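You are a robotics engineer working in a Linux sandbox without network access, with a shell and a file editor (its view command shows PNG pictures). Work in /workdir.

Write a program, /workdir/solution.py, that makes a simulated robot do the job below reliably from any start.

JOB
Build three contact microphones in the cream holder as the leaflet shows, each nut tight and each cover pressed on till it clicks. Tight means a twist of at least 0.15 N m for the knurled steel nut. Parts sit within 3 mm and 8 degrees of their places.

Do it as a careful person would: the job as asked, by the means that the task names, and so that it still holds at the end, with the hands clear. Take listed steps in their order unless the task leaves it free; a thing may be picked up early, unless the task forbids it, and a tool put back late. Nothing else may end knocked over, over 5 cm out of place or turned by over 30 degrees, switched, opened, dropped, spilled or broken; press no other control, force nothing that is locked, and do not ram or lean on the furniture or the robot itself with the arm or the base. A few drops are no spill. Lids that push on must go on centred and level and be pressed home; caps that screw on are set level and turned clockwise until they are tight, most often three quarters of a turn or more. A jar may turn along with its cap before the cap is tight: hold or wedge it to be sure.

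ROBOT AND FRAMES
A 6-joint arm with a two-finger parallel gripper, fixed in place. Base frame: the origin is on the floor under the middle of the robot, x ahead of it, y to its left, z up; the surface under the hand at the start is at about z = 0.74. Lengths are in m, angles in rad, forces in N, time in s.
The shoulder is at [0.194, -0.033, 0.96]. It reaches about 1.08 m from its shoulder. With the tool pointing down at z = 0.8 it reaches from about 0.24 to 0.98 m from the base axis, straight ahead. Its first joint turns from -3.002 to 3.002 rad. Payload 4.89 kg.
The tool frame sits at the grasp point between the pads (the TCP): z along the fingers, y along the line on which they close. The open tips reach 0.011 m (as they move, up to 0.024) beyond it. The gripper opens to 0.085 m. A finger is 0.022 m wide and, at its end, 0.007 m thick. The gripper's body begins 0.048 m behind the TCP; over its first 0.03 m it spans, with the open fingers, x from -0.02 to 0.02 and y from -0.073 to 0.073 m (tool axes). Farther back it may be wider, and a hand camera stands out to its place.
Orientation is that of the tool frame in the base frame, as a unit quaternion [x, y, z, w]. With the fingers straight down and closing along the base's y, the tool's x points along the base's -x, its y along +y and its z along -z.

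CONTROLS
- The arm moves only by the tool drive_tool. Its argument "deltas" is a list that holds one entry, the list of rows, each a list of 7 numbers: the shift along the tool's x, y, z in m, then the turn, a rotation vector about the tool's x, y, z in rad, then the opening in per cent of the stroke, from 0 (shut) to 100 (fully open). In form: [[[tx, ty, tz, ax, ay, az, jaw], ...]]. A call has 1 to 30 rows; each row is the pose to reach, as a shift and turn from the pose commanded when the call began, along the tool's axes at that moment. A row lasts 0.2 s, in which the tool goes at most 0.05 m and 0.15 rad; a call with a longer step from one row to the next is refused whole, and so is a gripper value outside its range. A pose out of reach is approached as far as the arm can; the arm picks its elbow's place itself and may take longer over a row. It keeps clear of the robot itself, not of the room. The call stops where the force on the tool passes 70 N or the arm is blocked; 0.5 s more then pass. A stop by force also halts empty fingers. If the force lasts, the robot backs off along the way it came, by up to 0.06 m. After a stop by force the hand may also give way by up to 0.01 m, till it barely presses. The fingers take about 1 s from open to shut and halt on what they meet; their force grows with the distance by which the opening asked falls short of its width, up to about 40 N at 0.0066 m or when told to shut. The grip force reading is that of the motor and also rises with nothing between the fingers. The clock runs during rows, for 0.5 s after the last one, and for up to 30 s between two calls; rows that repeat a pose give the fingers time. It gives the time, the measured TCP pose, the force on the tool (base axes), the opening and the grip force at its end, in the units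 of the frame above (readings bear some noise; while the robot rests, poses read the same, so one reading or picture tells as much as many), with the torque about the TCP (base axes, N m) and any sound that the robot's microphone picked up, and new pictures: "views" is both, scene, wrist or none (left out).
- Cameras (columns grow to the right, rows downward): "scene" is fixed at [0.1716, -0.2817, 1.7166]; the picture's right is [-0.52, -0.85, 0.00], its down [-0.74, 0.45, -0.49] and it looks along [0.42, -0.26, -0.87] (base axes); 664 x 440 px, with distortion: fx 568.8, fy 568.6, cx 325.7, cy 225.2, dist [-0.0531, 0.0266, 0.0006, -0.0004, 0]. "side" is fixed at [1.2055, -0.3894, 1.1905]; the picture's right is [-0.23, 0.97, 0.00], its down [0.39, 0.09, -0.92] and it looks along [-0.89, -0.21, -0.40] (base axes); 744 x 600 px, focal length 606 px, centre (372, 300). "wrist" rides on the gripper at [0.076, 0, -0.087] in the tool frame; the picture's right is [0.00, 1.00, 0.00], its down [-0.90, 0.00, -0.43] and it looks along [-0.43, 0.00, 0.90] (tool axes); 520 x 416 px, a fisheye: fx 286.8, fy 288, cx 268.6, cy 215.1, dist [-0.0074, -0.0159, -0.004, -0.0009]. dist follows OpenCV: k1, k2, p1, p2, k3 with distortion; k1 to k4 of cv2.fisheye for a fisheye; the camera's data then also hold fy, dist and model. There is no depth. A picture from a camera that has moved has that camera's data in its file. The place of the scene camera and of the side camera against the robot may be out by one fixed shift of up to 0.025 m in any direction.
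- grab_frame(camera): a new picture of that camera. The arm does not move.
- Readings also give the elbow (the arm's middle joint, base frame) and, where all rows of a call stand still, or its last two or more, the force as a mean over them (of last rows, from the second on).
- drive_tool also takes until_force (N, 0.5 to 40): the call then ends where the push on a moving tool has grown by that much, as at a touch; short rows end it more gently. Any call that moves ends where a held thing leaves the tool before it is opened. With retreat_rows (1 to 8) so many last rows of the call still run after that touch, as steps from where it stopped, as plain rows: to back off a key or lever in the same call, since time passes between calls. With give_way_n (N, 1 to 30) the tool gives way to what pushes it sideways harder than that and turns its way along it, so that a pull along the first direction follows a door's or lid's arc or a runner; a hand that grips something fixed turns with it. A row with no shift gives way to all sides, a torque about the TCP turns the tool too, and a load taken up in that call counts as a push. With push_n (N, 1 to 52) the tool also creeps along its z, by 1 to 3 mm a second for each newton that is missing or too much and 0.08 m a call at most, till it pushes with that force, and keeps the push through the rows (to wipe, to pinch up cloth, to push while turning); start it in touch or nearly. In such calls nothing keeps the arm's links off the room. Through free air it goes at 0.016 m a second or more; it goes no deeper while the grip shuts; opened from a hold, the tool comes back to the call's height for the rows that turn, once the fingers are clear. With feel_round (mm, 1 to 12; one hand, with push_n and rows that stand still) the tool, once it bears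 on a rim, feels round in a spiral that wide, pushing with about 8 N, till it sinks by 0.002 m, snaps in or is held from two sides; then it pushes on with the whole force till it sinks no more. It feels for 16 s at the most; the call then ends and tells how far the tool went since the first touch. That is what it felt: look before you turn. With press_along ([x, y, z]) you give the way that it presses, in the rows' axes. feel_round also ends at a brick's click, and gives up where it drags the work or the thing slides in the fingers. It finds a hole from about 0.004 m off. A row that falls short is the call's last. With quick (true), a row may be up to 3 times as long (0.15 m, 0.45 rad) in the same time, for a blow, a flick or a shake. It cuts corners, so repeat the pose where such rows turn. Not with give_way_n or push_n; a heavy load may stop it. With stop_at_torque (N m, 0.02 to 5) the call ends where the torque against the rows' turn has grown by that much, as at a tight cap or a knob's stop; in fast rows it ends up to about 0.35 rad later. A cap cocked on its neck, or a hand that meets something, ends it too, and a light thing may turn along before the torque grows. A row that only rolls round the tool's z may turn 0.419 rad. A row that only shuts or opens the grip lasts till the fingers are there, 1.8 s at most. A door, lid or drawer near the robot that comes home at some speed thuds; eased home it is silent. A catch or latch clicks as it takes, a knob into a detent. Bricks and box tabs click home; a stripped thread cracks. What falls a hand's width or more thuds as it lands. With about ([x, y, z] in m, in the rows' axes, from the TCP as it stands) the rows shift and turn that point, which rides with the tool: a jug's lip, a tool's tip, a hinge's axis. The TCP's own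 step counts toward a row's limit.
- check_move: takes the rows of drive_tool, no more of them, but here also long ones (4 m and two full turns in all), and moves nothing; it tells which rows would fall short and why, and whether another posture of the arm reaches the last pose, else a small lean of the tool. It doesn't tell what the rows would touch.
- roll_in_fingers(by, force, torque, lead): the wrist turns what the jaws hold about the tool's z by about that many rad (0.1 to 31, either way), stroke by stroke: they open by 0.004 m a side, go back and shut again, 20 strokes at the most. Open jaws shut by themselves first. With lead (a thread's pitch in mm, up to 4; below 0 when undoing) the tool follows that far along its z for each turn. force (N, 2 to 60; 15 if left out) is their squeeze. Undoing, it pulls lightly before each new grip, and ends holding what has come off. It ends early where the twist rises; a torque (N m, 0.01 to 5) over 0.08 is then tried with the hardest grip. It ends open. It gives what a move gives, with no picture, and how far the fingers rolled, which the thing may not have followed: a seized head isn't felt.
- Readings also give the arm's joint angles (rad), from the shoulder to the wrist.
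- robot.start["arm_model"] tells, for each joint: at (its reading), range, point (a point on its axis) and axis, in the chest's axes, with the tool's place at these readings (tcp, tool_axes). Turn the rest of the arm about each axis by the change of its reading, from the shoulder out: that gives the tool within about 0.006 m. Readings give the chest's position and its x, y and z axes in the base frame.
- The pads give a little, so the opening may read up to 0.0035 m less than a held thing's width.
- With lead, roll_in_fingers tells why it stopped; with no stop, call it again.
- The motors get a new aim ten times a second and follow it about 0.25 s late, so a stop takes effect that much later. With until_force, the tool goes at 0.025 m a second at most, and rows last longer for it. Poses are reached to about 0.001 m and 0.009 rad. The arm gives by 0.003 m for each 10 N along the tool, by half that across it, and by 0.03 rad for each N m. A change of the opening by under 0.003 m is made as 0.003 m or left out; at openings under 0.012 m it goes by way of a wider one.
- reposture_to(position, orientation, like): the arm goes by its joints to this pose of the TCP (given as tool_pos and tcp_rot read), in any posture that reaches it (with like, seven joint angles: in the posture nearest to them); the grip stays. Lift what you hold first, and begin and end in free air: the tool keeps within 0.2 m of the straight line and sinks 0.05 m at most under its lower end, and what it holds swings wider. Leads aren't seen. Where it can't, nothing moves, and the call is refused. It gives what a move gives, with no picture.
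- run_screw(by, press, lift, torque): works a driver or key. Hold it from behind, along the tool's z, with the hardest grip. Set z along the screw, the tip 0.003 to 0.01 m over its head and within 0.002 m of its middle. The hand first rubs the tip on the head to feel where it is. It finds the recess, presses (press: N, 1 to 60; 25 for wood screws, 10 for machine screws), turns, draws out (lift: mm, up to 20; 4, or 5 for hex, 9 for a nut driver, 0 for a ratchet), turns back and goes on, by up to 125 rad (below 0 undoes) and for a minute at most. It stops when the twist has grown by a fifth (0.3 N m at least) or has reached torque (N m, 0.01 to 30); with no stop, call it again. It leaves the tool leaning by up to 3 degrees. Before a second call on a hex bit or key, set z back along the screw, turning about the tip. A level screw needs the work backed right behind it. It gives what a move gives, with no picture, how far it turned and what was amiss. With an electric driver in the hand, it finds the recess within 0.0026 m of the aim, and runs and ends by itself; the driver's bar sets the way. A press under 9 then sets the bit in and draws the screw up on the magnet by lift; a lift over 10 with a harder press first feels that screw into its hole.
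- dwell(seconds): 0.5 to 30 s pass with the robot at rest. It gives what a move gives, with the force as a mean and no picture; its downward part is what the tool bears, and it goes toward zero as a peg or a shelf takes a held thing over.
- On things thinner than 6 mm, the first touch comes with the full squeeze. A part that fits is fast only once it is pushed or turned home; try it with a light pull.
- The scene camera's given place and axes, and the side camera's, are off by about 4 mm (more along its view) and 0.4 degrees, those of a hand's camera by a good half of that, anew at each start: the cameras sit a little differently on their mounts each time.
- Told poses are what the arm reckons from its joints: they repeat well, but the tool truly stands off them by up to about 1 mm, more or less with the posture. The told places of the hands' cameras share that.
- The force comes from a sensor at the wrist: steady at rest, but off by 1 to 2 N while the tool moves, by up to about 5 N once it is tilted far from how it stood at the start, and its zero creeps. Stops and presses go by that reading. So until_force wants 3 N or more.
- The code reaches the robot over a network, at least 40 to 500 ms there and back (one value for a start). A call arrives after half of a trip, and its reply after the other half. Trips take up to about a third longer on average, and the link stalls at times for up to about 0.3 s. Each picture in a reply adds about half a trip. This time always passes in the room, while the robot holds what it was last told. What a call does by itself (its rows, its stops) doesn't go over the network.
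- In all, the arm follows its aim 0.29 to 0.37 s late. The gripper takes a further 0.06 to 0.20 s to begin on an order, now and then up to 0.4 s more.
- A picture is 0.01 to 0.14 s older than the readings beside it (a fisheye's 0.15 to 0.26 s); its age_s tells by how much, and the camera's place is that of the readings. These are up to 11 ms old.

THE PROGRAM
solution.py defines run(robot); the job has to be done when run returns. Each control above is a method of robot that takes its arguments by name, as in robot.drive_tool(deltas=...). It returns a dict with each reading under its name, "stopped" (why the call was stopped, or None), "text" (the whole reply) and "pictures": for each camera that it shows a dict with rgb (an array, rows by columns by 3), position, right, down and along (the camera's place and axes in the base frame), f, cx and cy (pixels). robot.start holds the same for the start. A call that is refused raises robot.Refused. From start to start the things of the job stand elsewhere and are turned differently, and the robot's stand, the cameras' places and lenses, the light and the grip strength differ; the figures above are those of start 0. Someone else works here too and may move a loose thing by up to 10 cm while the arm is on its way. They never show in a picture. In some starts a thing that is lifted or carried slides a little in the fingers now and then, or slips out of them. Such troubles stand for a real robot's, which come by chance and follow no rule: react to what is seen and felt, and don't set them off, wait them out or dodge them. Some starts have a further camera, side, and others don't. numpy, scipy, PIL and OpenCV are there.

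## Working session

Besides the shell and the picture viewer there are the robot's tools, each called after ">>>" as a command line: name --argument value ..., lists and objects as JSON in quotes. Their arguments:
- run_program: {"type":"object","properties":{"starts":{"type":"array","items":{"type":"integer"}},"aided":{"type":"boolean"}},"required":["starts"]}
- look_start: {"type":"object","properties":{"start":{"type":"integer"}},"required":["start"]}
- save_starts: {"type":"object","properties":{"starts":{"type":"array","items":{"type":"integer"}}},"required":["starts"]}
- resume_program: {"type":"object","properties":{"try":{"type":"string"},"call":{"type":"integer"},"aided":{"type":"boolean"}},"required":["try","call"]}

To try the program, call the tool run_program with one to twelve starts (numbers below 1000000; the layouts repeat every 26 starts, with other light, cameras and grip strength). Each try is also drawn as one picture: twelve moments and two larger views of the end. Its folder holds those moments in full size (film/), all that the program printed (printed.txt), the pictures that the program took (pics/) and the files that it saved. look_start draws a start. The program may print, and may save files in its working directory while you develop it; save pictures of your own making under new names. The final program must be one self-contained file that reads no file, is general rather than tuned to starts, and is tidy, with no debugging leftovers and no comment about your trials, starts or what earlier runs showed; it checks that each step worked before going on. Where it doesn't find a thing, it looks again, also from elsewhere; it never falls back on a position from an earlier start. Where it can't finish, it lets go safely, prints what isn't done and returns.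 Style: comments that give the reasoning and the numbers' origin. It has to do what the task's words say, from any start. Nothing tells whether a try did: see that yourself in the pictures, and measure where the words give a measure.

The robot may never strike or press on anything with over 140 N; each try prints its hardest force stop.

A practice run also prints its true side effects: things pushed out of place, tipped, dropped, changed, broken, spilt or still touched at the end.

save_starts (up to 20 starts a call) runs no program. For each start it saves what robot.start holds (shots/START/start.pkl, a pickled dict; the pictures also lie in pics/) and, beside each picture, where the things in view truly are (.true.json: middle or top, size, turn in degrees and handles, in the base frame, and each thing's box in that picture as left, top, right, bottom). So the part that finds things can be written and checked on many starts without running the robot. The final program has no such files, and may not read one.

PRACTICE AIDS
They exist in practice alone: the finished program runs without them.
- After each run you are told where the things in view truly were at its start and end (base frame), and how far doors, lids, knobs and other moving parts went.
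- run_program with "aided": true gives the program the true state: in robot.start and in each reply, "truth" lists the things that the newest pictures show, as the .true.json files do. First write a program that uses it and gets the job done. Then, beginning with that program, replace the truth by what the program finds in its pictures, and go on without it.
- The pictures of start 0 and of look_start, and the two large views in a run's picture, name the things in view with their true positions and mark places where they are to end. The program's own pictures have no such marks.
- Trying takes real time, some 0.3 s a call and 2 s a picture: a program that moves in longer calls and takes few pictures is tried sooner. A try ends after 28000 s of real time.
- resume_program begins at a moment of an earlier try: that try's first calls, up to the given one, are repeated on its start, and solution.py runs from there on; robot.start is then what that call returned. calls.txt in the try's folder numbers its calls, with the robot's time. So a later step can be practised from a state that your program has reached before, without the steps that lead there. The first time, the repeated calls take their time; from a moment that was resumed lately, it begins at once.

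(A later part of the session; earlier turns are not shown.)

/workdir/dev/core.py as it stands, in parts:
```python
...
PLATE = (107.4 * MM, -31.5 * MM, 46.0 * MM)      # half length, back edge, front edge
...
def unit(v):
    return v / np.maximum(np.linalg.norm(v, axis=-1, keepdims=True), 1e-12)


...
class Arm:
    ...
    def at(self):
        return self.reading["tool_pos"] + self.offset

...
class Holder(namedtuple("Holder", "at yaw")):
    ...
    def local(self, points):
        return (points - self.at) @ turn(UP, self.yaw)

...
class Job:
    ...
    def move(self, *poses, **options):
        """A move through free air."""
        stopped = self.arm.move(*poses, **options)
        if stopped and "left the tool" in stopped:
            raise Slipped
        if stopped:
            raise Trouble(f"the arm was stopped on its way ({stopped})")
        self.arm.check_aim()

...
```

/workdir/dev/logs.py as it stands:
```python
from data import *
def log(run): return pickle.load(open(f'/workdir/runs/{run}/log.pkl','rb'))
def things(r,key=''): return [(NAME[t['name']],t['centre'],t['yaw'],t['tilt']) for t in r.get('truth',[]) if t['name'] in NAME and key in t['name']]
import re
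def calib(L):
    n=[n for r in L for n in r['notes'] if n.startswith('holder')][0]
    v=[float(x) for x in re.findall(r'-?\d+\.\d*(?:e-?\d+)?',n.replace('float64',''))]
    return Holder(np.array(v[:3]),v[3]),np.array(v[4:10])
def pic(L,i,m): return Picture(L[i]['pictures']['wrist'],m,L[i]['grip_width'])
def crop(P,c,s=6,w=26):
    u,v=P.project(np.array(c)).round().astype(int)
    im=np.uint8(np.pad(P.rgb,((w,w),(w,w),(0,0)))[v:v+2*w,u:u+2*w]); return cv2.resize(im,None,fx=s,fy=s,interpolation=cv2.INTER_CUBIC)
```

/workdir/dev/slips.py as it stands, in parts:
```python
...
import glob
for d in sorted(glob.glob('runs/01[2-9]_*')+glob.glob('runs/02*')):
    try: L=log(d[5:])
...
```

View /workdir/tmp/d.png

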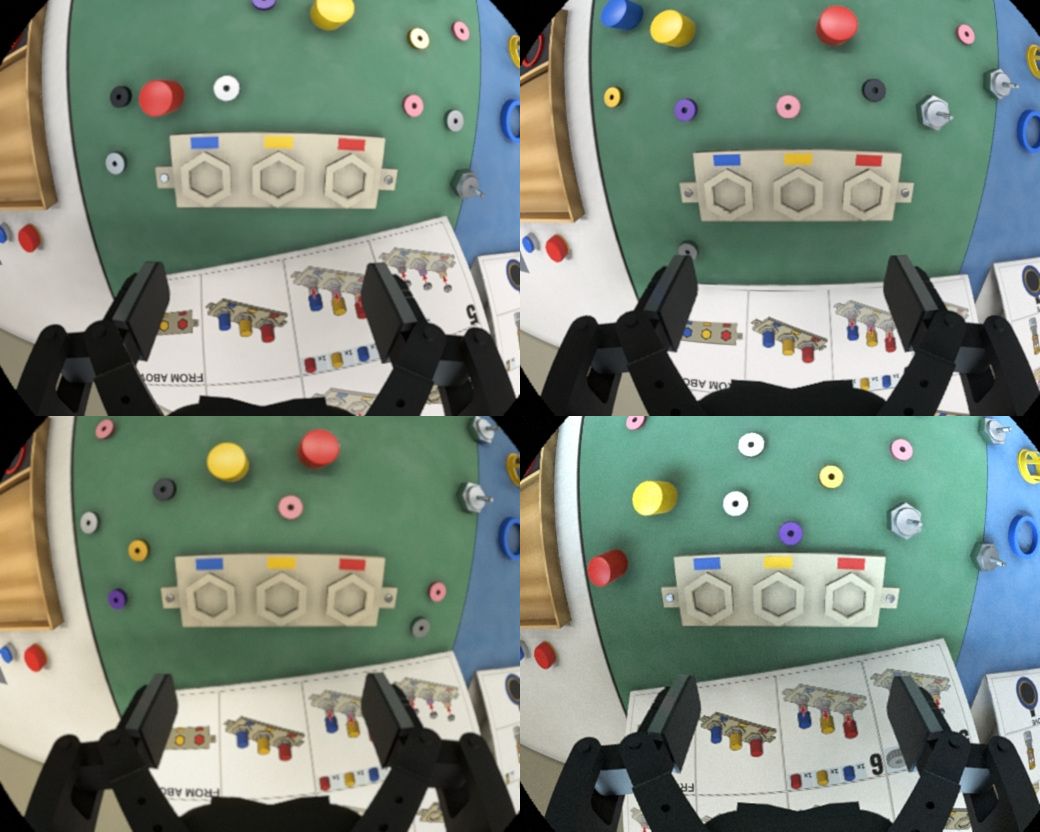

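>>> run_program --starts '[1040,2082,3123,4165,5207,6250,7292,8334,9376,10418,11460,12502]'

```text
start 1040: the program ran to its end; ended at 887 s after 333 calls; force stops 0; side effects: none; picture: runs/025_start1040/film.png
truly, at the start (base frame, m): microphone foot middle [0.493, -0.576, 0.764], turned 93.0 degrees; pink piezo washer middle [0.49, -0.638, 0.744], turned -24.0 degrees; brass weight middle [0.651, -0.581, 0.745], turned -177.0 degrees; microphone foot middle [0.553, -0.627, 0.764], turned 100.0 degrees; pink piezo washer middle [0.695, -0.62, 0.744], turned 63.0 degrees; purple weight middle [0.606, -0.546, 0.745], turned -93.0 degrees; microphone foot middle [0.656, -0.487, 0.764], turned 86.0 degrees; pink piezo washer middle [0.608, -0.648, 0.744], turned 113.0 degrees; black weight middle [0.349, -0.669, 0.745], turned 116.0 degrees; knurled steel nut middle [0.549, -0.555, 0.744], turned 160.0 degrees; red microphone cover middle [0.331, -0.587, 0.759], turned -56.0 degrees; knurled steel nut middle [0.606, -0.49, 0.744], turned -171.0 degrees; yellow microphone cover middle [0.336, -0.498, 0.759], turned -34.0 degrees; knurled steel nut middle [0.424, -0.571, 0.744], turned -146.0 degrees; blue microphone cover middle [0.423, -0.638, 0.759], turned -60.0 degrees
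truly, at the end (base frame, m): microphone foot middle [0.507, -0.751, 0.774], turned 58.0 degrees; pink piezo washer middle [0.579, -0.751, 0.776], turned 3.0 degrees; brass weight middle [0.579, -0.751, 0.785], turned 172.0 degrees; microphone foot middle [0.436, -0.751, 0.774], turned 118.0 degrees; pink piezo washer middle [0.436, -0.751, 0.776], turned 1.0 degrees; purple weight middle [0.507, -0.751, 0.785], turned -51.0 degrees; microphone foot middle [0.579, -0.751, 0.774], turned -122.0 degrees; pink piezo washer middle [0.508, -0.751, 0.776], turned 111.0 degrees; black weight middle [0.436, -0.751, 0.785], turned -171.0 degrees; knurled steel nut middle [0.436, -0.751, 0.794], turned 142.0 degrees; red microphone cover middle [0.579, -0.751, 0.785], turned 19.0 degrees; knurled steel nut middle [0.579, -0.751, 0.794], turned 1.0 degrees; yellow microphone cover middle [0.507, -0.751, 0.785], turned 26.0 degrees; knurled steel nut middle [0.507, -0.751, 0.794], turned -160.0 degrees; blue microphone cover middle [0.436, -0.751, 0.785], turned -90.0 degrees; microphone leaflet middle [0.524, -0.923, 0.873], turned 170.0 degrees
All three microphones are built.

start 2082: the program ran to its end; ended at 832 s after 334 calls; force stops 0; side effects: none; picture: runs/025_start2082/film.png
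truly, at the start (base frame, m): microphone foot middle [0.474, -0.611, 0.764], turned 153.0 degrees; pink piezo washer middle [0.28, -0.72, 0.744], turned 131.0 degrees; brass weight middle [0.187, -0.611, 0.745], turned 113.0 degrees; microphone foot middle [0.486, -0.702, 0.764], turned -128.0 degrees; pink piezo washer middle [0.559, -0.536, 0.744], turned -38.0 degrees; purple weight middle [0.623, -0.677, 0.745], turned -63.0 degrees; microphone foot middle [0.367, -0.701, 0.764], turned -61.0 degrees; pink piezo washer middle [0.337, -0.627, 0.744], turned -152.0 degrees; black weight middle [0.368, -0.537, 0.745], turned -102.0 degrees; knurled steel nut middle [0.235, -0.597, 0.744], turned 86.0 degrees; red microphone cover middle [0.241, -0.814, 0.759], turned 18.0 degrees; knurled steel nut middle [0.419, -0.614, 0.744], turned -92.0 degrees; yellow microphone cover middle [0.289, -0.608, 0.759], turned -1.0 degrees; knurled steel nut middle [0.447, -0.555, 0.744], turned -160.0 degrees; blue microphone cover middle [0.212, -0.693, 0.759], turned -74.0 degrees; yellow guard cage middle [0.725, -0.606, 0.779], turned -180.0 degrees
truly, at the end (base frame, m): microphone foot middle [0.408, -0.801, 0.774], turned 118.0 degrees; pink piezo washer middle [0.335, -0.801, 0.776], turned 113.0 degrees; brass weight middle [0.48, -0.801, 0.785], turned -11.0 degrees; microphone foot middle [0.335, -0.801, 0.774], turned -122.0 degrees; pink piezo washer middle [0.48, -0.801, 0.776], turned -176.0 degrees; purple weight middle [0.407, -0.801, 0.785], turned -66.0 degrees; microphone foot middle [0.479, -0.801, 0.774], turned 178.0 degrees; pink piezo washer middle [0.407, -0.801, 0.776], turned 161.0 degrees; black weight middle [0.336, -0.801, 0.785], turned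 -105.0 degrees; knurled steel nut middle [0.479, -0.801, 0.794], turned -164.0 degrees; red microphone cover middle [0.479, -0.801, 0.785], turned 78.0 degrees; knurled steel nut middle [0.335, -0.801, 0.794], turned -39.0 degrees; yellow microphone cover middle [0.408, -0.801, 0.785], turned -15.0 degrees; knurled steel nut middle [0.408, -0.801, 0.794], turned -171.0 degrees; blue microphone cover middle [0.335, -0.801, 0.785], turned -164.0 degrees; yellow guard cage middle [0.725, -0.606, 0.779], turned -180.0 degrees
All three microphones are built.

start 3123: the program ran to its end; ended at 1232 s after 503 calls; force stops 0; side effects: none; picture: runs/025_start3123/film.png
truly, at the start (base frame, m): microphone foot middle [0.526, -0.703, 0.764], turned -2.0 degrees; pink piezo washer middle [0.696, -0.637, 0.744], turned -10.0 degrees; brass weight middle [0.631, -0.726, 0.745], turned -9.0 degrees; microphone foot middle [0.592, -0.641, 0.764], turned 108.0 degrees; pink piezo washer middle [0.376, -0.709, 0.744], turned -179.0 degrees; purple weight middle [0.594, -0.527, 0.745], turned -93.0 degrees; microphone foot middle [0.426, -0.708, 0.764], turned -90.0 degrees; pink piezo washer middle [0.416, -0.587, 0.744], turned 86.0 degrees; black weight middle [0.609, -0.867, 0.745], turned 149.0 degrees; knurled steel nut middle [0.294, -0.548, 0.744], turned 47.0 degrees; red microphone cover middle [0.53, -0.577, 0.759], turned -138.0 degrees; knurled steel nut middle [0.323, -0.723, 0.744], turned 63.0 degrees; yellow microphone cover middle [0.463, -0.539, 0.759], turned -90.0 degrees; knurled steel nut middle [0.506, -0.647, 0.744], turned 34.0 degrees; blue microphone cover middle [0.382, -0.638, 0.759], turned -96.0 degrees; wooden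 tray middle [0.115, -0.686, 0.754], turned 180.0 degrees
truly, at the end (base frame, m): microphone foot middle [0.508, -0.801, 0.774], turned 0.0 degrees; pink piezo washer middle [0.436, -0.801, 0.776], turned -43.0 degrees; brass weight middle [0.58, -0.802, 0.785], turned 15.0 degrees; microphone foot middle [0.435, -0.801, 0.774], turned 118.0 degrees; pink piezo washer middle [0.58, -0.801, 0.776], turned -167.0 degrees; purple weight middle [0.508, -0.801, 0.785], turned 72.0 degrees; microphone foot middle [0.579, -0.801, 0.774], turned -122.0 degrees; pink piezo washer middle [0.507, -0.801, 0.776], turned 148.0 degrees; black weight middle [0.436, -0.801, 0.785], turned 146.0 degrees; knurled steel nut middle [0.579, -0.801, 0.794], turned 149.0 degrees; red microphone cover middle [0.579, -0.801, 0.785], turned 162.0 degrees; knurled steel nut middle [0.508, -0.801, 0.794], turned 134.0 degrees; yellow microphone cover middle [0.508, -0.801, 0.785], turned 75.0 degrees; knurled steel nut middle [0.435, -0.801, 0.794], turned 12.0 degrees; blue microphone cover middle [0.435, -0.801, 0.785], turned -126.0 degrees; yellow guard cage middle [0.825, -0.606, 0.779], turned -180.0 degrees
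All three microphones are built.

start 4165: the program ran to its end; ended at 759 s after 331 calls; force stops 0; side effects: none; picture: runs/025_start4165/film.png
truly, at the start (base frame, m): microphone foot middle [0.512, -0.619, 0.764], turned 71.0 degrees; pink piezo washer middle [0.44, -0.55, 0.744], turned -128.0 degrees; brass weight middle [0.375, -0.684, 0.745], turned -149.0 degrees; microphone foot middle [0.251, -0.713, 0.764], turned -134.0 degrees; pink piezo washer middle [0.539, -0.719, 0.744], turned 19.0 degrees; purple weight middle [0.537, -0.555, 0.745], turned -63.0 degrees; microphone foot middle [0.45, -0.68, 0.764], turned -94.0 degrees; pink piezo washer middle [0.15, -0.744, 0.744], turned 104.0 degrees; black weight middle [0.459, -0.78, 0.745], turned 179.0 degrees; knurled steel nut middle [0.234, -0.544, 0.744], turned -34.0 degrees; red microphone cover middle [0.173, -0.675, 0.759], turned -95.0 degrees; knurled steel nut middle [0.112, -0.64, 0.744], turned -118.0 degrees; yellow microphone cover middle [0.319, -0.699, 0.759], turned -45.0 degrees; knurled steel nut middle [0.224, -0.592, 0.744], turned -155.0 degrees; blue microphone cover middle [0.113, -0.573, 0.759], turned -136.0 degrees; wooden tray middle [-0.085, -0.686, 0.754], turned 180.0 degrees
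truly, at the end (base frame, m): microphone foot middle [0.379, -0.801, 0.774], turned 58.0 degrees; pink piezo washer middle [0.38, -0.8, 0.776], turned -115.0 degrees; brass weight middle [0.379, -0.801, 0.785], turned -88.0 degrees; microphone foot middle [0.308, -0.801, 0.774], turned 178.0 degrees; pink piezo washer middle [0.236, -0.801, 0.776], turned 2.0 degrees; purple weight middle [0.308, -0.801, 0.785], turned -80.0 degrees; microphone foot middle [0.236, -0.801, 0.774], turned -122.0 degrees; pink piezo washer middle [0.308, -0.801, 0.776], turned 176.0 degrees; black weight middle [0.236, -0.801, 0.785], turned -91.0 degrees; knurled steel nut middle [0.308, -0.801, 0.794], turned -41.0 degrees; red microphone cover middle [0.379, -0.801, 0.785], turned -79.0 degrees; knurled steel nut middle [0.379, -0.801, 0.794], turned -117.0 degrees; yellow microphone cover middle [0.308, -0.801, 0.785], turned -45.0 degrees; knurled steel nut middle [0.236, -0.801, 0.794], turned -100.0 degrees; blue microphone cover middle [0.236, -0.801, 0.785], turned -60.0 degrees; yellow guard cage middle [0.625, -0.606, 0.779], turned 180.0 degrees
All three microphones are built.

start 5207: the program ran to its end; ended at 969 s after 372 calls; force stops 0; side effects: none; picture: runs/025_start5207/film.png
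truly, at the start (base frame, m): microphone foot middle [0.698, -0.585, 0.764], turned 168.0 degrees; pink piezo washer middle [0.578, -0.642, 0.744], turned -99.0 degrees; brass weight middle [0.507, -0.679, 0.745], turned -179.0 degrees; microphone foot middle [0.582, -0.716, 0.764], turned -175.0 degrees; pink piezo washer middle [0.306, -0.597, 0.744], turned -66.0 degrees; purple weight middle [0.469, -0.736, 0.745], turned 114.0 degrees; microphone foot middle [0.694, -0.742, 0.764], turned -79.0 degrees; pink piezo washer middle [0.6, -0.583, 0.744], turned -70.0 degrees; black weight middle [0.69, -0.528, 0.745], turned -141.0 degrees; knurled steel nut middle [0.417, -0.706, 0.744], turned 131.0 degrees; red microphone cover middle [0.27, -0.758, 0.759], turned -146.0 degrees; knurled steel nut middle [0.432, -0.647, 0.744], turned -54.0 degrees; yellow microphone cover middle [0.338, -0.692, 0.759], turned 70.0 degrees; knurled steel nut middle [0.363, -0.56, 0.744], turned -35.0 degrees; blue microphone cover middle [0.441, -0.586, 0.759], turned -57.0 degrees
truly, at the end (base frame, m): microphone foot middle [0.457, -0.801, 0.774], turned 118.0 degrees; pink piezo washer middle [0.386, -0.801, 0.776], turned -116.0 degrees; brass weight middle [0.53, -0.801, 0.785], turned -167.0 degrees; microphone foot middle [0.385, -0.801, 0.774], turned -122.0 degrees; pink piezo washer middle [0.458, -0.801, 0.776], turned -39.0 degrees; purple weight middle [0.458, -0.801, 0.785], turned 113.0 degrees; microphone foot middle [0.53, -0.801, 0.774], turned -122.0 degrees; pink piezo washer middle [0.53, -0.801, 0.776], turned -117.0 degrees; black weight middle [0.386, -0.801, 0.785], turned -158.0 degrees; knurled steel nut middle [0.457, -0.801, 0.794], turned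 130.0 degrees; red microphone cover middle [0.53, -0.801, 0.785], turned -56.0 degrees; knurled steel nut middle [0.385, -0.801, 0.794], turned -87.0 degrees; yellow microphone cover middle [0.457, -0.801, 0.785], turned 70.0 degrees; knurled steel nut middle [0.53, -0.801, 0.794], turned -153.0 degrees; blue microphone cover middle [0.385, -0.801, 0.785], turned -12.0 degrees; yellow guard cage middle [0.775, -0.606, 0.779], turned -180.0 degrees
All three microphones are built.

start 6250: the program ran to its end; ended at 1234 s after 528 calls; force stops 0; side effects: none; picture: runs/025_start6250/film.png
truly, at the start (base frame, m): microphone foot middle [0.737, -0.612, 0.764], turned -58.0 degrees; pink piezo washer middle [0.573, -0.638, 0.744], turned 30.0 degrees; brass weight middle [0.388, -0.724, 0.745], turned 44.0 degrees; microphone foot middle [0.341, -0.667, 0.764], turned 8.0 degrees; pink piezo washer middle [0.406, -0.653, 0.744], turned -151.0 degrees; purple weight middle [0.66, -0.68, 0.745], turned -174.0 degrees; microphone foot middle [0.726, -0.815, 0.764], turned 37.0 degrees; pink piezo washer middle [0.339, -0.838, 0.744], turned 28.0 degrees; black weight middle [0.579, -0.539, 0.745], turned -64.0 degrees; knurled steel nut middle [0.598, -0.722, 0.744], turned -171.0 degrees; red microphone cover middle [0.297, -0.536, 0.759], turned -169.0 degrees; knurled steel nut middle [0.476, -0.681, 0.744], turned -50.0 degrees; yellow microphone cover middle [0.395, -0.579, 0.759], turned 17.0 degrees; knurled steel nut middle [0.547, -0.7, 0.744], turned -20.0 degrees; blue microphone cover middle [0.508, -0.557, 0.759], turned -137.0 degrees
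truly, at the end (base frame, m): microphone foot middle [0.579, -0.801, 0.774], turned -121.0 degrees; pink piezo washer middle [0.435, -0.801, 0.776], turned 27.0 degrees; brass weight middle [0.579, -0.802, 0.785], turned 29.0 degrees; microphone foot middle [0.507, -0.801, 0.774], turned 118.0 degrees; pink piezo washer middle [0.508, -0.801, 0.776], turned -155.0 degrees; purple weight middle [0.508, -0.801, 0.785], turned -163.0 degrees; microphone foot middle [0.436, -0.801, 0.774], turned 58.0 degrees; pink piezo washer middle [0.579, -0.802, 0.776], turned 42.0 degrees; black weight middle [0.436, -0.801, 0.785], turned -96.0 degrees; knurled steel nut middle [0.579, -0.801, 0.794], turned -162.0 degrees; red microphone cover middle [0.579, -0.801, 0.785], turned -34.0 degrees; knurled steel nut middle [0.436, -0.801, 0.794], turned -60.0 degrees; yellow microphone cover middle [0.507, -0.801, 0.785], turned -117.0 degrees; knurled steel nut middle [0.507, -0.801, 0.794], turned -23.0 degrees; blue microphone cover middle [0.436, -0.801, 0.785], turned 67.0 degrees; yellow guard cage middle [0.825, -0.606, 0.779], turned -180.0 degrees
All three microphones are built.

start 7292: the program ran to its end; ended at 973 s after 376 calls; force stops 0; side effects: none; picture: runs/025_start7292/film.png
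truly, at the start (base frame, m): microphone foot middle [0.63, -0.599, 0.764], turned 91.0 degrees; pink piezo washer middle [0.209, -0.509, 0.744], turned 80.0 degrees; brass weight middle [0.244, -0.645, 0.745], turned 158.0 degrees; microphone foot middle [0.273, -0.528, 0.764], turned 33.0 degrees; pink piezo washer middle [0.568, -0.458, 0.744], turned 148.0 degrees; purple weight middle [0.351, -0.62, 0.745], turned 167.0 degrees; microphone foot middle [0.299, -0.601, 0.764], turned 113.0 degrees; pink piezo washer middle [0.281, -0.473, 0.744], turned -20.0 degrees; black weight middle [0.349, -0.507, 0.745], turned -32.0 degrees; knurled steel nut middle [0.369, -0.555, 0.744], turned 110.0 degrees; red microphone cover middle [0.365, -0.45, 0.759], turned 42.0 degrees; knurled steel nut middle [0.531, -0.573, 0.744], turned -65.0 degrees; yellow microphone cover middle [0.211, -0.574, 0.759], turned 169.0 degrees; knurled steel nut middle [0.423, -0.551, 0.744], turned 29.0 degrees; blue microphone cover middle [0.178, -0.418, 0.759], turned -175.0 degrees
truly, at the end (base frame, m): microphone foot middle [0.335, -0.701, 0.774], turned -2.0 degrees; pink piezo washer middle [0.479, -0.701, 0.776], turned 153.0 degrees; brass weight middle [0.479, -0.701, 0.785], turned -115.0 degrees; microphone foot middle [0.479, -0.701, 0.774], turned 118.0 degrees; pink piezo washer middle [0.336, -0.701, 0.776], turned -33.0 degrees; purple weight middle [0.408, -0.701, 0.785], turned 151.0 degrees; microphone foot middle [0.407, -0.701, 0.774], turned 118.0 degrees; pink piezo washer middle [0.408, -0.701, 0.776], turned 39.0 degrees; black weight middle [0.336, -0.701, 0.785], turned -80.0 degrees; knurled steel nut middle [0.335, -0.701, 0.794], turned 86.0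 degrees; red microphone cover middle [0.479, -0.701, 0.785], turned 87.0 degrees; knurled steel nut middle [0.407, -0.701, 0.794], turned -87.0 degrees; yellow microphone cover middle [0.407, -0.701, 0.785], turned -96.0 degrees; knurled steel nut middle [0.479, -0.701, 0.794], turned 77.0 degrees; blue microphone cover middle [0.335, -0.701, 0.785], turned 141.0 degrees; yellow guard cage middle [0.725, -0.506, 0.779], turned -180.0 degrees
All three microphones are built.

start 8334: the program ran to its end; ended at 797 s after 318 calls; force stops 0; side effects: none; picture: runs/025_start8334/film.png
truly, at the start (base frame, m): microphone foot middle [0.623, -0.683, 0.764], turned 122.0 degrees; pink piezo washer middle [0.403, -0.516, 0.744], turned -7.0 degrees; brass weight middle [0.307, -0.461, 0.745], turned -111.0 degrees; microphone foot middle [0.475, -0.445, 0.764], turned -95.0 degrees; pink piezo washer middle [0.378, -0.447, 0.744], turned 51.0 degrees; purple weight middle [0.373, -0.572, 0.745], turned 88.0 degrees; microphone foot middle [0.455, -0.577, 0.764], turned 51.0 degrees; pink piezo washer middle [0.519, -0.593, 0.744], turned 129.0 degrees; black weight middle [0.225, -0.583, 0.745], turned -149.0 degrees; knurled steel nut middle [0.516, -0.51, 0.744], turned -55.0 degrees; red microphone cover middle [0.223, -0.712, 0.759], turned 2.0 degrees; knurled steel nut middle [0.374, -0.616, 0.744], turned -97.0 degrees; yellow microphone cover middle [0.308, -0.594, 0.759], turned 140.0 degrees; knurled steel nut middle [0.602, -0.532, 0.744], turned -152.0 degrees; blue microphone cover middle [0.215, -0.528, 0.759], turned -89.0 degrees; wooden tray middle [0.015, -0.586, 0.754], turned 180.0 degrees
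truly, at the end (base frame, m): microphone foot middle [0.408, -0.701, 0.774], turned 118.0 degrees; pink piezo washer middle [0.408, -0.701, 0.776], turned -10.0 degrees; brass weight middle [0.479, -0.701, 0.785], turned -42.0 degrees; microphone foot middle [0.479, -0.701, 0.774], turned -122.0 degrees; pink piezo washer middle [0.48, -0.701, 0.776], turned -101.0 degrees; purple weight middle [0.408, -0.701, 0.785], turned 116.0 degrees; microphone foot middle [0.336, -0.701, 0.774], turned 58.0 degrees; pink piezo washer middle [0.335, -0.701, 0.776], turned 111.0 degrees; black weight middle [0.335, -0.701, 0.785], turned 134.0 degrees; knurled steel nut middle [0.336, -0.701, 0.794], turned -64.0 degrees; red microphone cover middle [0.479, -0.701, 0.785], turned 92.0 degrees; knurled steel nut middle [0.479, -0.701, 0.794], turned -102.0 degrees; yellow microphone cover middle [0.408, -0.701, 0.785], turned 170.0 degrees; knurled steel nut middle [0.408, -0.701, 0.794], turned -132.0 degrees; blue microphone cover middle [0.336, -0.701, 0.785], turned 166.0 degrees; yellow guard cage middle [0.725, -0.506, 0.779], turned -180.0 degrees
All three microphones are built.

start 9376: the program ran to its end; ended at 1297 s after 462 calls; force stops 0; side effects: none; picture: runs/025_start9376/film.png
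truly, at the start (base frame, m): microphone foot middle [0.594, -0.667, 0.764], turned -1.0 degrees; pink piezo washer middle [0.375, -0.531, 0.744], turned 128.0 degrees; brass weight middle [0.312, -0.787, 0.745], turned -174.0 degrees; microphone foot middle [0.518, -0.59, 0.764], turned -99.0 degrees; pink piezo washer middle [0.537, -0.643, 0.744], turned -24.0 degrees; purple weight middle [0.445, -0.518, 0.745], turned 113.0 degrees; microphone foot middle [0.654, -0.638, 0.764], turned -81.0 degrees; pink piezo washer middle [0.409, -0.696, 0.744], turned -33.0 degrees; black weight middle [0.474, -0.723, 0.745], turned 28.0 degrees; knurled steel nut middle [0.264, -0.791, 0.744], turned 83.0 degrees; red microphone cover middle [0.259, -0.651, 0.759], turned -21.0 degrees; knurled steel nut middle [0.429, -0.579, 0.744], turned -86.0 degrees; yellow microphone cover middle [0.354, -0.586, 0.759], turned 151.0 degrees; knurled steel nut middle [0.68, -0.538, 0.744], turned -68.0 degrees; blue microphone cover middle [0.315, -0.725, 0.759], turned -125.0 degrees
truly, at the end (base frame, m): microphone foot middle [0.458, -0.801, 0.774], turned -2.0 degrees; pink piezo washer middle [0.529, -0.801, 0.776], turned -27.0 degrees; brass weight middle [0.53, -0.801, 0.785], turned 87.0 degrees; microphone foot middle [0.53, -0.801, 0.774], turned -2.0 degrees; pink piezo washer middle [0.386, -0.801, 0.776], turned -63.0 degrees; purple weight middle [0.458, -0.801, 0.785], turned -67.0 degrees; microphone foot middle [0.386, -0.801, 0.774], turned -62.0 degrees; pink piezo washer middle [0.458, -0.801, 0.776], turned -22.0 degrees; black weight middle [0.385, -0.801, 0.785], turned 11.0 degrees; knurled steel nut middle [0.53, -0.801, 0.794], turned -172.0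 degrees; red microphone cover middle [0.53, -0.801, 0.785], turned 84.0 degrees; knurled steel nut middle [0.386, -0.801, 0.794], turned -140.0 degrees; yellow microphone cover middle [0.458, -0.801, 0.785], turned -174.0 degrees; knurled steel nut middle [0.458, -0.801, 0.794], turned 80.0 degrees; blue microphone cover middle [0.386, -0.801, 0.785], turned -126.0 degrees; yellow guard cage middle [0.775, -0.606, 0.779], turned -180.0 degrees
All three microphones are built.

start 10418: the program ran to its end; ended at 834 s after 338 calls; force stops 0; side effects: none; picture: runs/025_start10418/film.png
truly, at the start (base frame, m): microphone foot middle [0.321, -0.58, 0.764], turned 45.0 degrees; pink piezo washer middle [0.598, -0.494, 0.744], turned 135.0 degrees; brass weight middle [0.538, -0.49, 0.745], turned 157.0 degrees; microphone foot middle [0.562, -0.562, 0.764], turned 159.0 degrees; pink piezo washer middle [0.493, -0.516, 0.744], turned 13.0 degrees; purple weight middle [0.659, -0.535, 0.745], turned 50.0 degrees; microphone foot middle [0.672, -0.684, 0.764], turned -153.0 degrees; pink piezo washer middle [0.424, -0.591, 0.744], turned -4.0 degrees; black weight middle [0.331, -0.526, 0.745], turned 163.0 degrees; knurled steel nut middle [0.24, -0.64, 0.744], turned -53.0 degrees; red microphone cover middle [0.304, -0.662, 0.759], turned -102.0 degrees; knurled steel nut middle [0.587, -0.633, 0.744], turned 90.0 degrees; yellow microphone cover middle [0.265, -0.486, 0.759], turned -119.0 degrees; knurled steel nut middle [0.481, -0.604, 0.744], turned -152.0 degrees; blue microphone cover middle [0.426, -0.499, 0.759], turned -102.0 degrees
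truly, at the end (base frame, m): microphone foot middle [0.457, -0.701, 0.774], turned 58.0 degrees; pink piezo washer middle [0.529, -0.701, 0.776], turned 73.0 degrees; brass weight middle [0.529, -0.701, 0.785], turned 168.0 degrees; microphone foot middle [0.386, -0.701, 0.774], turned 178.0 degrees; pink piezo washer middle [0.457, -0.701, 0.776], turned 72.0 degrees; purple weight middle [0.458, -0.701, 0.785], turned 53.0 degrees; microphone foot middle [0.53, -0.701, 0.774], turned 178.0 degrees; pink piezo washer middle [0.386, -0.701, 0.776], turned -21.0 degrees; black weight middle [0.386, -0.701, 0.785], turned 146.0 degrees; knurled steel nut middle [0.53, -0.701, 0.794], turned 19.0 degrees; red microphone cover middle [0.53, -0.701, 0.785], turned -149.0 degrees; knurled steel nut middle [0.386, -0.701, 0.794], turned 85.0 degrees; yellow microphone cover middle [0.457, -0.701, 0.785], turned -31.0 degrees; knurled steel nut middle [0.457, -0.701, 0.794], turned -145.0 degrees; blue microphone cover middle [0.386, -0.701, 0.785], turned -159.0 degrees; microphone leaflet middle [0.485, -0.851, 0.873], turned 178.0 degrees
All three microphones are built.

start 11460: the program ran to its end; ended at 838 s after 355 calls; force stops 0; side effects: none; picture: runs/025_start11460/film.png
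truly, at the start (base frame, m): microphone foot middle [0.565, -0.488, 0.764], turned -171.0 degrees; pink piezo washer middle [0.421, -0.597, 0.744], turned -150.0 degrees; brass weight middle [0.4, -0.692, 0.745], turned -122.0 degrees; microphone foot middle [0.505, -0.723, 0.764], turned -76.0 degrees; pink piezo washer middle [0.18, -0.541, 0.744], turned -38.0 degrees; purple weight middle [0.504, -0.636, 0.745], turned -64.0 degrees; microphone foot middle [0.567, -0.607, 0.764], turned -122.0 degrees; pink piezo washer middle [0.199, -0.615, 0.744], turned 84.0 degrees; black weight middle [0.233, -0.538, 0.745], turned -53.0 degrees; knurled steel nut middle [0.334, -0.615, 0.744], turned -137.0 degrees; red microphone cover middle [0.353, -0.549, 0.759], turned -136.0 degrees; knurled steel nut middle [0.507, -0.482, 0.744], turned -116.0 degrees; yellow microphone cover middle [0.319, -0.48, 0.759], turned 149.0 degrees; knurled steel nut middle [0.407, -0.643, 0.744], turned 80.0 degrees; blue microphone cover middle [0.215, -0.674, 0.759], turned -50.0 degrees
truly, at the end (base frame, m): microphone foot middle [0.357, -0.751, 0.774], turned 178.0 degrees; pink piezo washer middle [0.285, -0.751, 0.776], turned 174.0 degrees; brass weight middle [0.43, -0.751, 0.785], turned -112.0 degrees; microphone foot middle [0.43, -0.751, 0.774], turned -2.0 degrees; pink piezo washer middle [0.429, -0.751, 0.776], turned 63.0 degrees; purple weight middle [0.358, -0.751, 0.785], turned -66.0 degrees; microphone foot middle [0.286, -0.751, 0.774], turned 178.0 degrees; pink piezo washer middle [0.357, -0.751, 0.776], turned -160.0 degrees; black weight middle [0.286, -0.751, 0.785], turned -38.0 degrees; knurled steel nut middle [0.286, -0.751, 0.794], turned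 -176.0 degrees; red microphone cover middle [0.43, -0.751, 0.785], turned -46.0 degrees; knurled steel nut middle [0.43, -0.751, 0.794], turned -89.0 degrees; yellow microphone cover middle [0.357, -0.751, 0.785], turned 148.0 degrees; knurled steel nut middle [0.357, -0.751, 0.794], turned 81.0 degrees; blue microphone cover middle [0.286, -0.751, 0.785], turned -125.0 degrees; yellow guard cage middle [0.675, -0.556, 0.779], turned -180.0 degrees
All three microphones are built.

start 12502: the program ran to its end; ended at 764 s after 331 calls; force stops 0; side effects: none; picture: runs/025_start12502/film.png
truly, at the start (base frame, m): microphone foot middle [0.638, -0.611, 0.764], turned -161.0 degrees; pink piezo washer middle [0.401, -0.684, 0.744], turned -121.0 degrees; brass weight middle [0.25, -0.738, 0.745], turned -108.0 degrees; microphone foot middle [0.455, -0.688, 0.764], turned 161.0 degrees; pink piezo washer middle [0.518, -0.7, 0.744], turned 89.0 degrees; purple weight middle [0.633, -0.801, 0.745], turned -59.0 degrees; microphone foot middle [0.57, -0.793, 0.764], turned 52.0 degrees; pink piezo washer middle [0.209, -0.657, 0.744], turned 30.0 degrees; black weight middle [0.637, -0.686, 0.745], turned 151.0 degrees; knurled steel nut middle [0.332, -0.654, 0.744], turned -28.0 degrees; red microphone cover middle [0.235, -0.585, 0.759], turned -79.0 degrees; knurled steel nut middle [0.371, -0.554, 0.744], turned 11.0 degrees; yellow microphone cover middle [0.529, -0.566, 0.759], turned 24.0 degrees; knurled steel nut middle [0.242, -0.79, 0.744], turned 0.0 degrees; blue microphone cover middle [0.459, -0.626, 0.759], turned -57.0 degrees; yellow guard cage middle [0.725, -0.606, 0.779], turned -180.0 degrees
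truly, at the end (base frame, m): microphone foot middle [0.408, -0.801, 0.774], turned -122.0 degrees; pink piezo washer middle [0.336, -0.801, 0.776], turned -122.0 degrees; brass weight middle [0.479, -0.801, 0.785], turned -36.0 degrees; microphone foot middle [0.335, -0.801, 0.774], turned 178.0 degrees; pink piezo washer middle [0.407, -0.801, 0.776], turned 102.0 degrees; purple weight middle [0.407, -0.801, 0.785], turned -77.0 degrees; microphone foot middle [0.48, -0.801, 0.774], turned -2.0 degrees; pink piezo washer middle [0.479, -0.801, 0.776], turned 118.0 degrees; black weight middle [0.336, -0.801, 0.785], turned 103.0 degrees; knurled steel nut middle [0.335, -0.801, 0.794], turned -21.0 degrees; red microphone cover middle [0.48, -0.801, 0.785], turned -4.0 degrees; knurled steel nut middle [0.408, -0.801, 0.794], turned 150.0 degrees; yellow microphone cover middle [0.408, -0.801, 0.785], turned 85.0 degrees; knurled steel nut middle [0.48, -0.801, 0.794], turned 81.0 degrees; blue microphone cover middle [0.335, -0.801, 0.785], turned -57.0 degrees; microphone leaflet middle [0.453, -0.971, 0.873], turned 175.0 degrees
All three microphones are built.
```

```bash
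cd /workdir; ls runs/025_start9376; cat runs/025_start9376/printed.txt; head -c 1500 runs/025_start9376/calls.txt; echo; grep -c . runs/025_start9376/calls.txt; grep -i "left the\|thud\|snap" runs/025_start9376/calls.txt | cut -c1-200
```

```text
calls.txt
film
film.png
pics
printed.txt
solution.py
All three microphones are built.
1 5.5 s drive_tool
2 10.1 s drive_tool
3 13.2 s drive_tool
4 16.2 s drive_tool
5 19.1 s drive_tool
6 22.2 s drive_tool
7 25.4 s drive_tool
8 30.2 s drive_tool
9 34.3 s drive_tool
10 38.4 s drive_tool
11 43.3 s drive_tool
12 50.4 s drive_tool
13 51.8 s drive_tool
14 55.6 s drive_tool
15 56.9 s drive_tool
16 65.8 s drive_tool
17 67.9 s drive_tool
18 71.0 s drive_tool
19 73.0 s drive_tool
20 77.0 s drive_tool
21 79.8 s drive_tool
22 82.6 s drive_tool
23 84.2 s drive_tool
24 86.7 s drive_tool
25 90.5 s drive_tool
26 92.6 s drive_tool
27 95.8 s drive_tool
28 97.3 s drive_tool
29 100.8 s drive_tool
30 103.5 s drive_tool
31 106.2 s drive_tool
32 107.8 s drive_tool
33 110.3 s drive_tool
34 115.5 s drive_tool
35 117.6 s drive_tool
36 121.0 s drive_tool
37 122.8 s drive_tool
38 127.8 s drive_tool
39 130.5 s drive_tool
40 133.3 s drive_tool
41 134.9 s drive_tool
42 137.6 s drive_tool
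43 142.5 s drive_tool
44 144.7 s drive_tool
45 148.1 s drive_tool
46 150.3 s drive_tool
47 154.0 s drive_tool
48 156.5 s drive_tool
49 161.3 s drive_tool
50 162.7 s drive_tool
51 165.2 s drive_tool
52 169.2 s drive_tool
53 171.4 s drive_tool
54 174.8 s drive_tool
55 177.0 s drive_tool
56 179.1 s drive_tool
57 180.3 s drive_tool
58 184.7 s drive_tool
59 187.9 s drive_tool
60 190.9 s drive_tool
61 193.8 s drive_tool
62 196.9 s drive_tool
63 199.9 s drive_tool
64 211.7 s drive_tool
65 214.1 s drive_tool
66 217.4 s drive_tool
67 219.7 s drive_tool
68 225.2 s drive_tool
69 227.7 s drive_tool
70 228.8 s drive_too
462
```

View /workdir/runs/025_start9376/film.png

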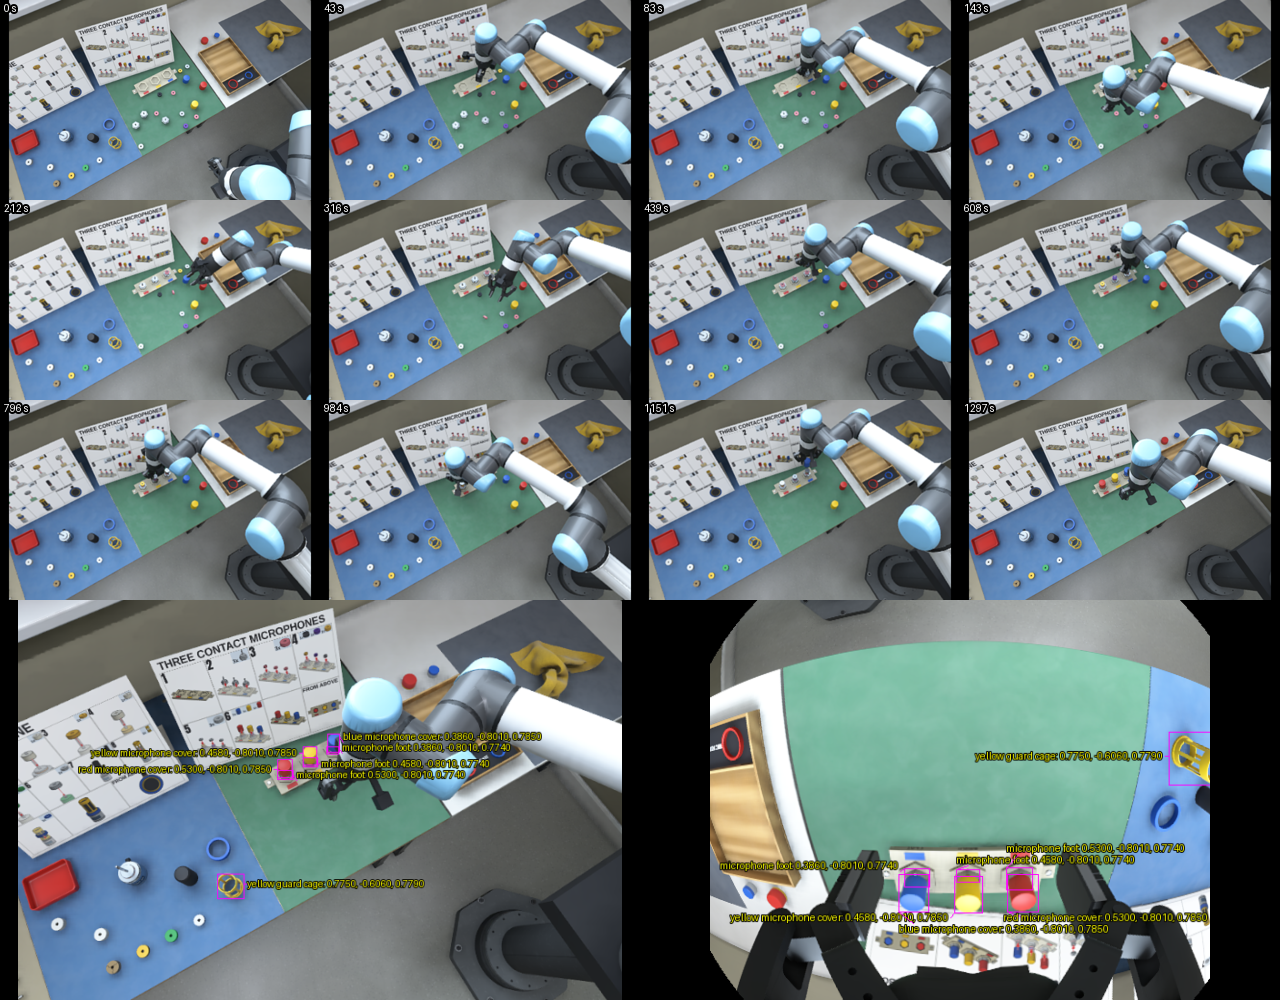

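```bash
cd /workdir; cat > dev/land.py <<'E'
from logs import *
import glob
for d in sorted(glob.glob('runs/01[2-9]_*')+glob.glob('runs/02[0-2]*')):
    try: L=log(d[5:]); H,m=calib(L)
    except Exception: continue
    g=None
    for i,r in enumerate(L):
        if any(n.startswith(' grip') for n in r['notes']): g=i
        if r.get('stopped') and 'left the tool' in r['stopped'] and g and i-g==1:
            T0=things(L[g]); 
            if not T0: continue
            a=min(T0,key=lambda t:np.linalg.norm(np.subtract(t[1],L[g]['tool_pos'])))
            T1=[t for k in range(i+1,min(i+9,len(L))) for t in things(L[k]) if t[0]==a[0] and not any(np.allclose(t[1],u[1],atol=.002) for u in T0 if u is not a)]
            if not T1: continue
            b=min(T1,key=lambda t:np.linalg.norm(np.subtract(t[1],a[1])))
            way=unit(np.subtract(r['tool_pos'],L[g]['tool_pos'])[:2]); s=np.subtract(b[1],a[1])[:2]
            def gap(c):
                x,y,_=H.local(np.array(c)); return round(1e3*max(abs(x)-PLATE[0],PLATE[1]-y,y-PLATE[2]))
            print(d[5:],a[0],'moved',round(1e3*np.linalg.norm(s)),'along',round(1e3*s@way),'tilt',b[3],'gap to plate',gap(a[1]),'->',gap(b[1]))
E
./py dev/land.py
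```

```text
012_start18 brass weight moved 2 along 2 tilt 0 gap to plate 165 -> 163
012_start18 nut moved 25 along -6 tilt 180 gap to plate 24 -> 47
012_start20 nut moved 15 along -6 tilt 90 gap to plate 63 -> 64
014_start0 nut moved 6 along 1 tilt 0 gap to plate 215 -> 215
014_start16 foot moved 10 along 3 tilt 0 gap to plate 88 -> 79
014_start19 piezo washer moved 12 along -12 tilt 0 gap to plate 171 -> 183
016_start12 brass weight moved 28 along -24 tilt 0 gap to plate 152 -> 146
017_start10 nut moved 2 along 0 tilt 90 gap to plate 55 -> 56
017_start10 nut moved 56 along -51 tilt 0 gap to plate 57 -> 14
017_start15 foot moved 1 along 0 tilt 0 gap to plate 100 -> 100
017_start19 piezo washer moved 21 along -21 tilt 180 gap to plate 171 -> 190
017_start2 foot moved 1 along 1 tilt 0 gap to plate 53 -> 52
017_start2 nut moved 129 along 129 tilt 0 gap to plate 199 -> 71
017_start4 foot moved 1 along 1 tilt 0 gap to plate 90 -> 89
017_start4 foot moved 3 along 3 tilt 0 gap to plate 89 -> 86
018_start12 foot moved 16 along -11 tilt 0 gap to plate 53 -> 63
018_start23 brass weight moved 4 along 3 tilt 0 gap to plate 221 -> 218
019_start24 foot moved 10 along -10 tilt 0 gap to plate 83 -> 93
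019_start24 nut moved 17 along -17 tilt 0 gap to plate 30 -> 47
020_start30 foot moved 4 along 1 tilt 0 gap to plate 201 -> 198
020_start30 black weight moved 4 along 1 tilt 0 gap to plate 38 -> 35
020_start41 foot moved 15 along 1 tilt 0 gap to plate 168 -> 170
020_start81 black weight moved 0 along 0 tilt 0 gap to plate 35 -> 35
020_start81 piezo washer moved 6 along -6 tilt 0 gap to plate 46 -> 47
021_start140 foot moved 63 along 59 tilt 112 gap to plate 112 -> 77
021_start59 foot moved 1 along -1 tilt 0 gap to plate 127 -> 128
021_start59 nut moved 47 along -34 tilt 180 gap to plate 49 -> 69
021_start59 red cover moved 81 along -34 tilt 90 gap to plate 81 -> 101
021_start81 purple weight moved 1 along 0 tilt 90 gap to plate 228 -> 228
022_start52 foot moved 4 along 0 tilt 0 gap to plate 217 -> 216
022_start56 foot moved 1 along -1 tilt 0 gap to plate 90 -> 91
```

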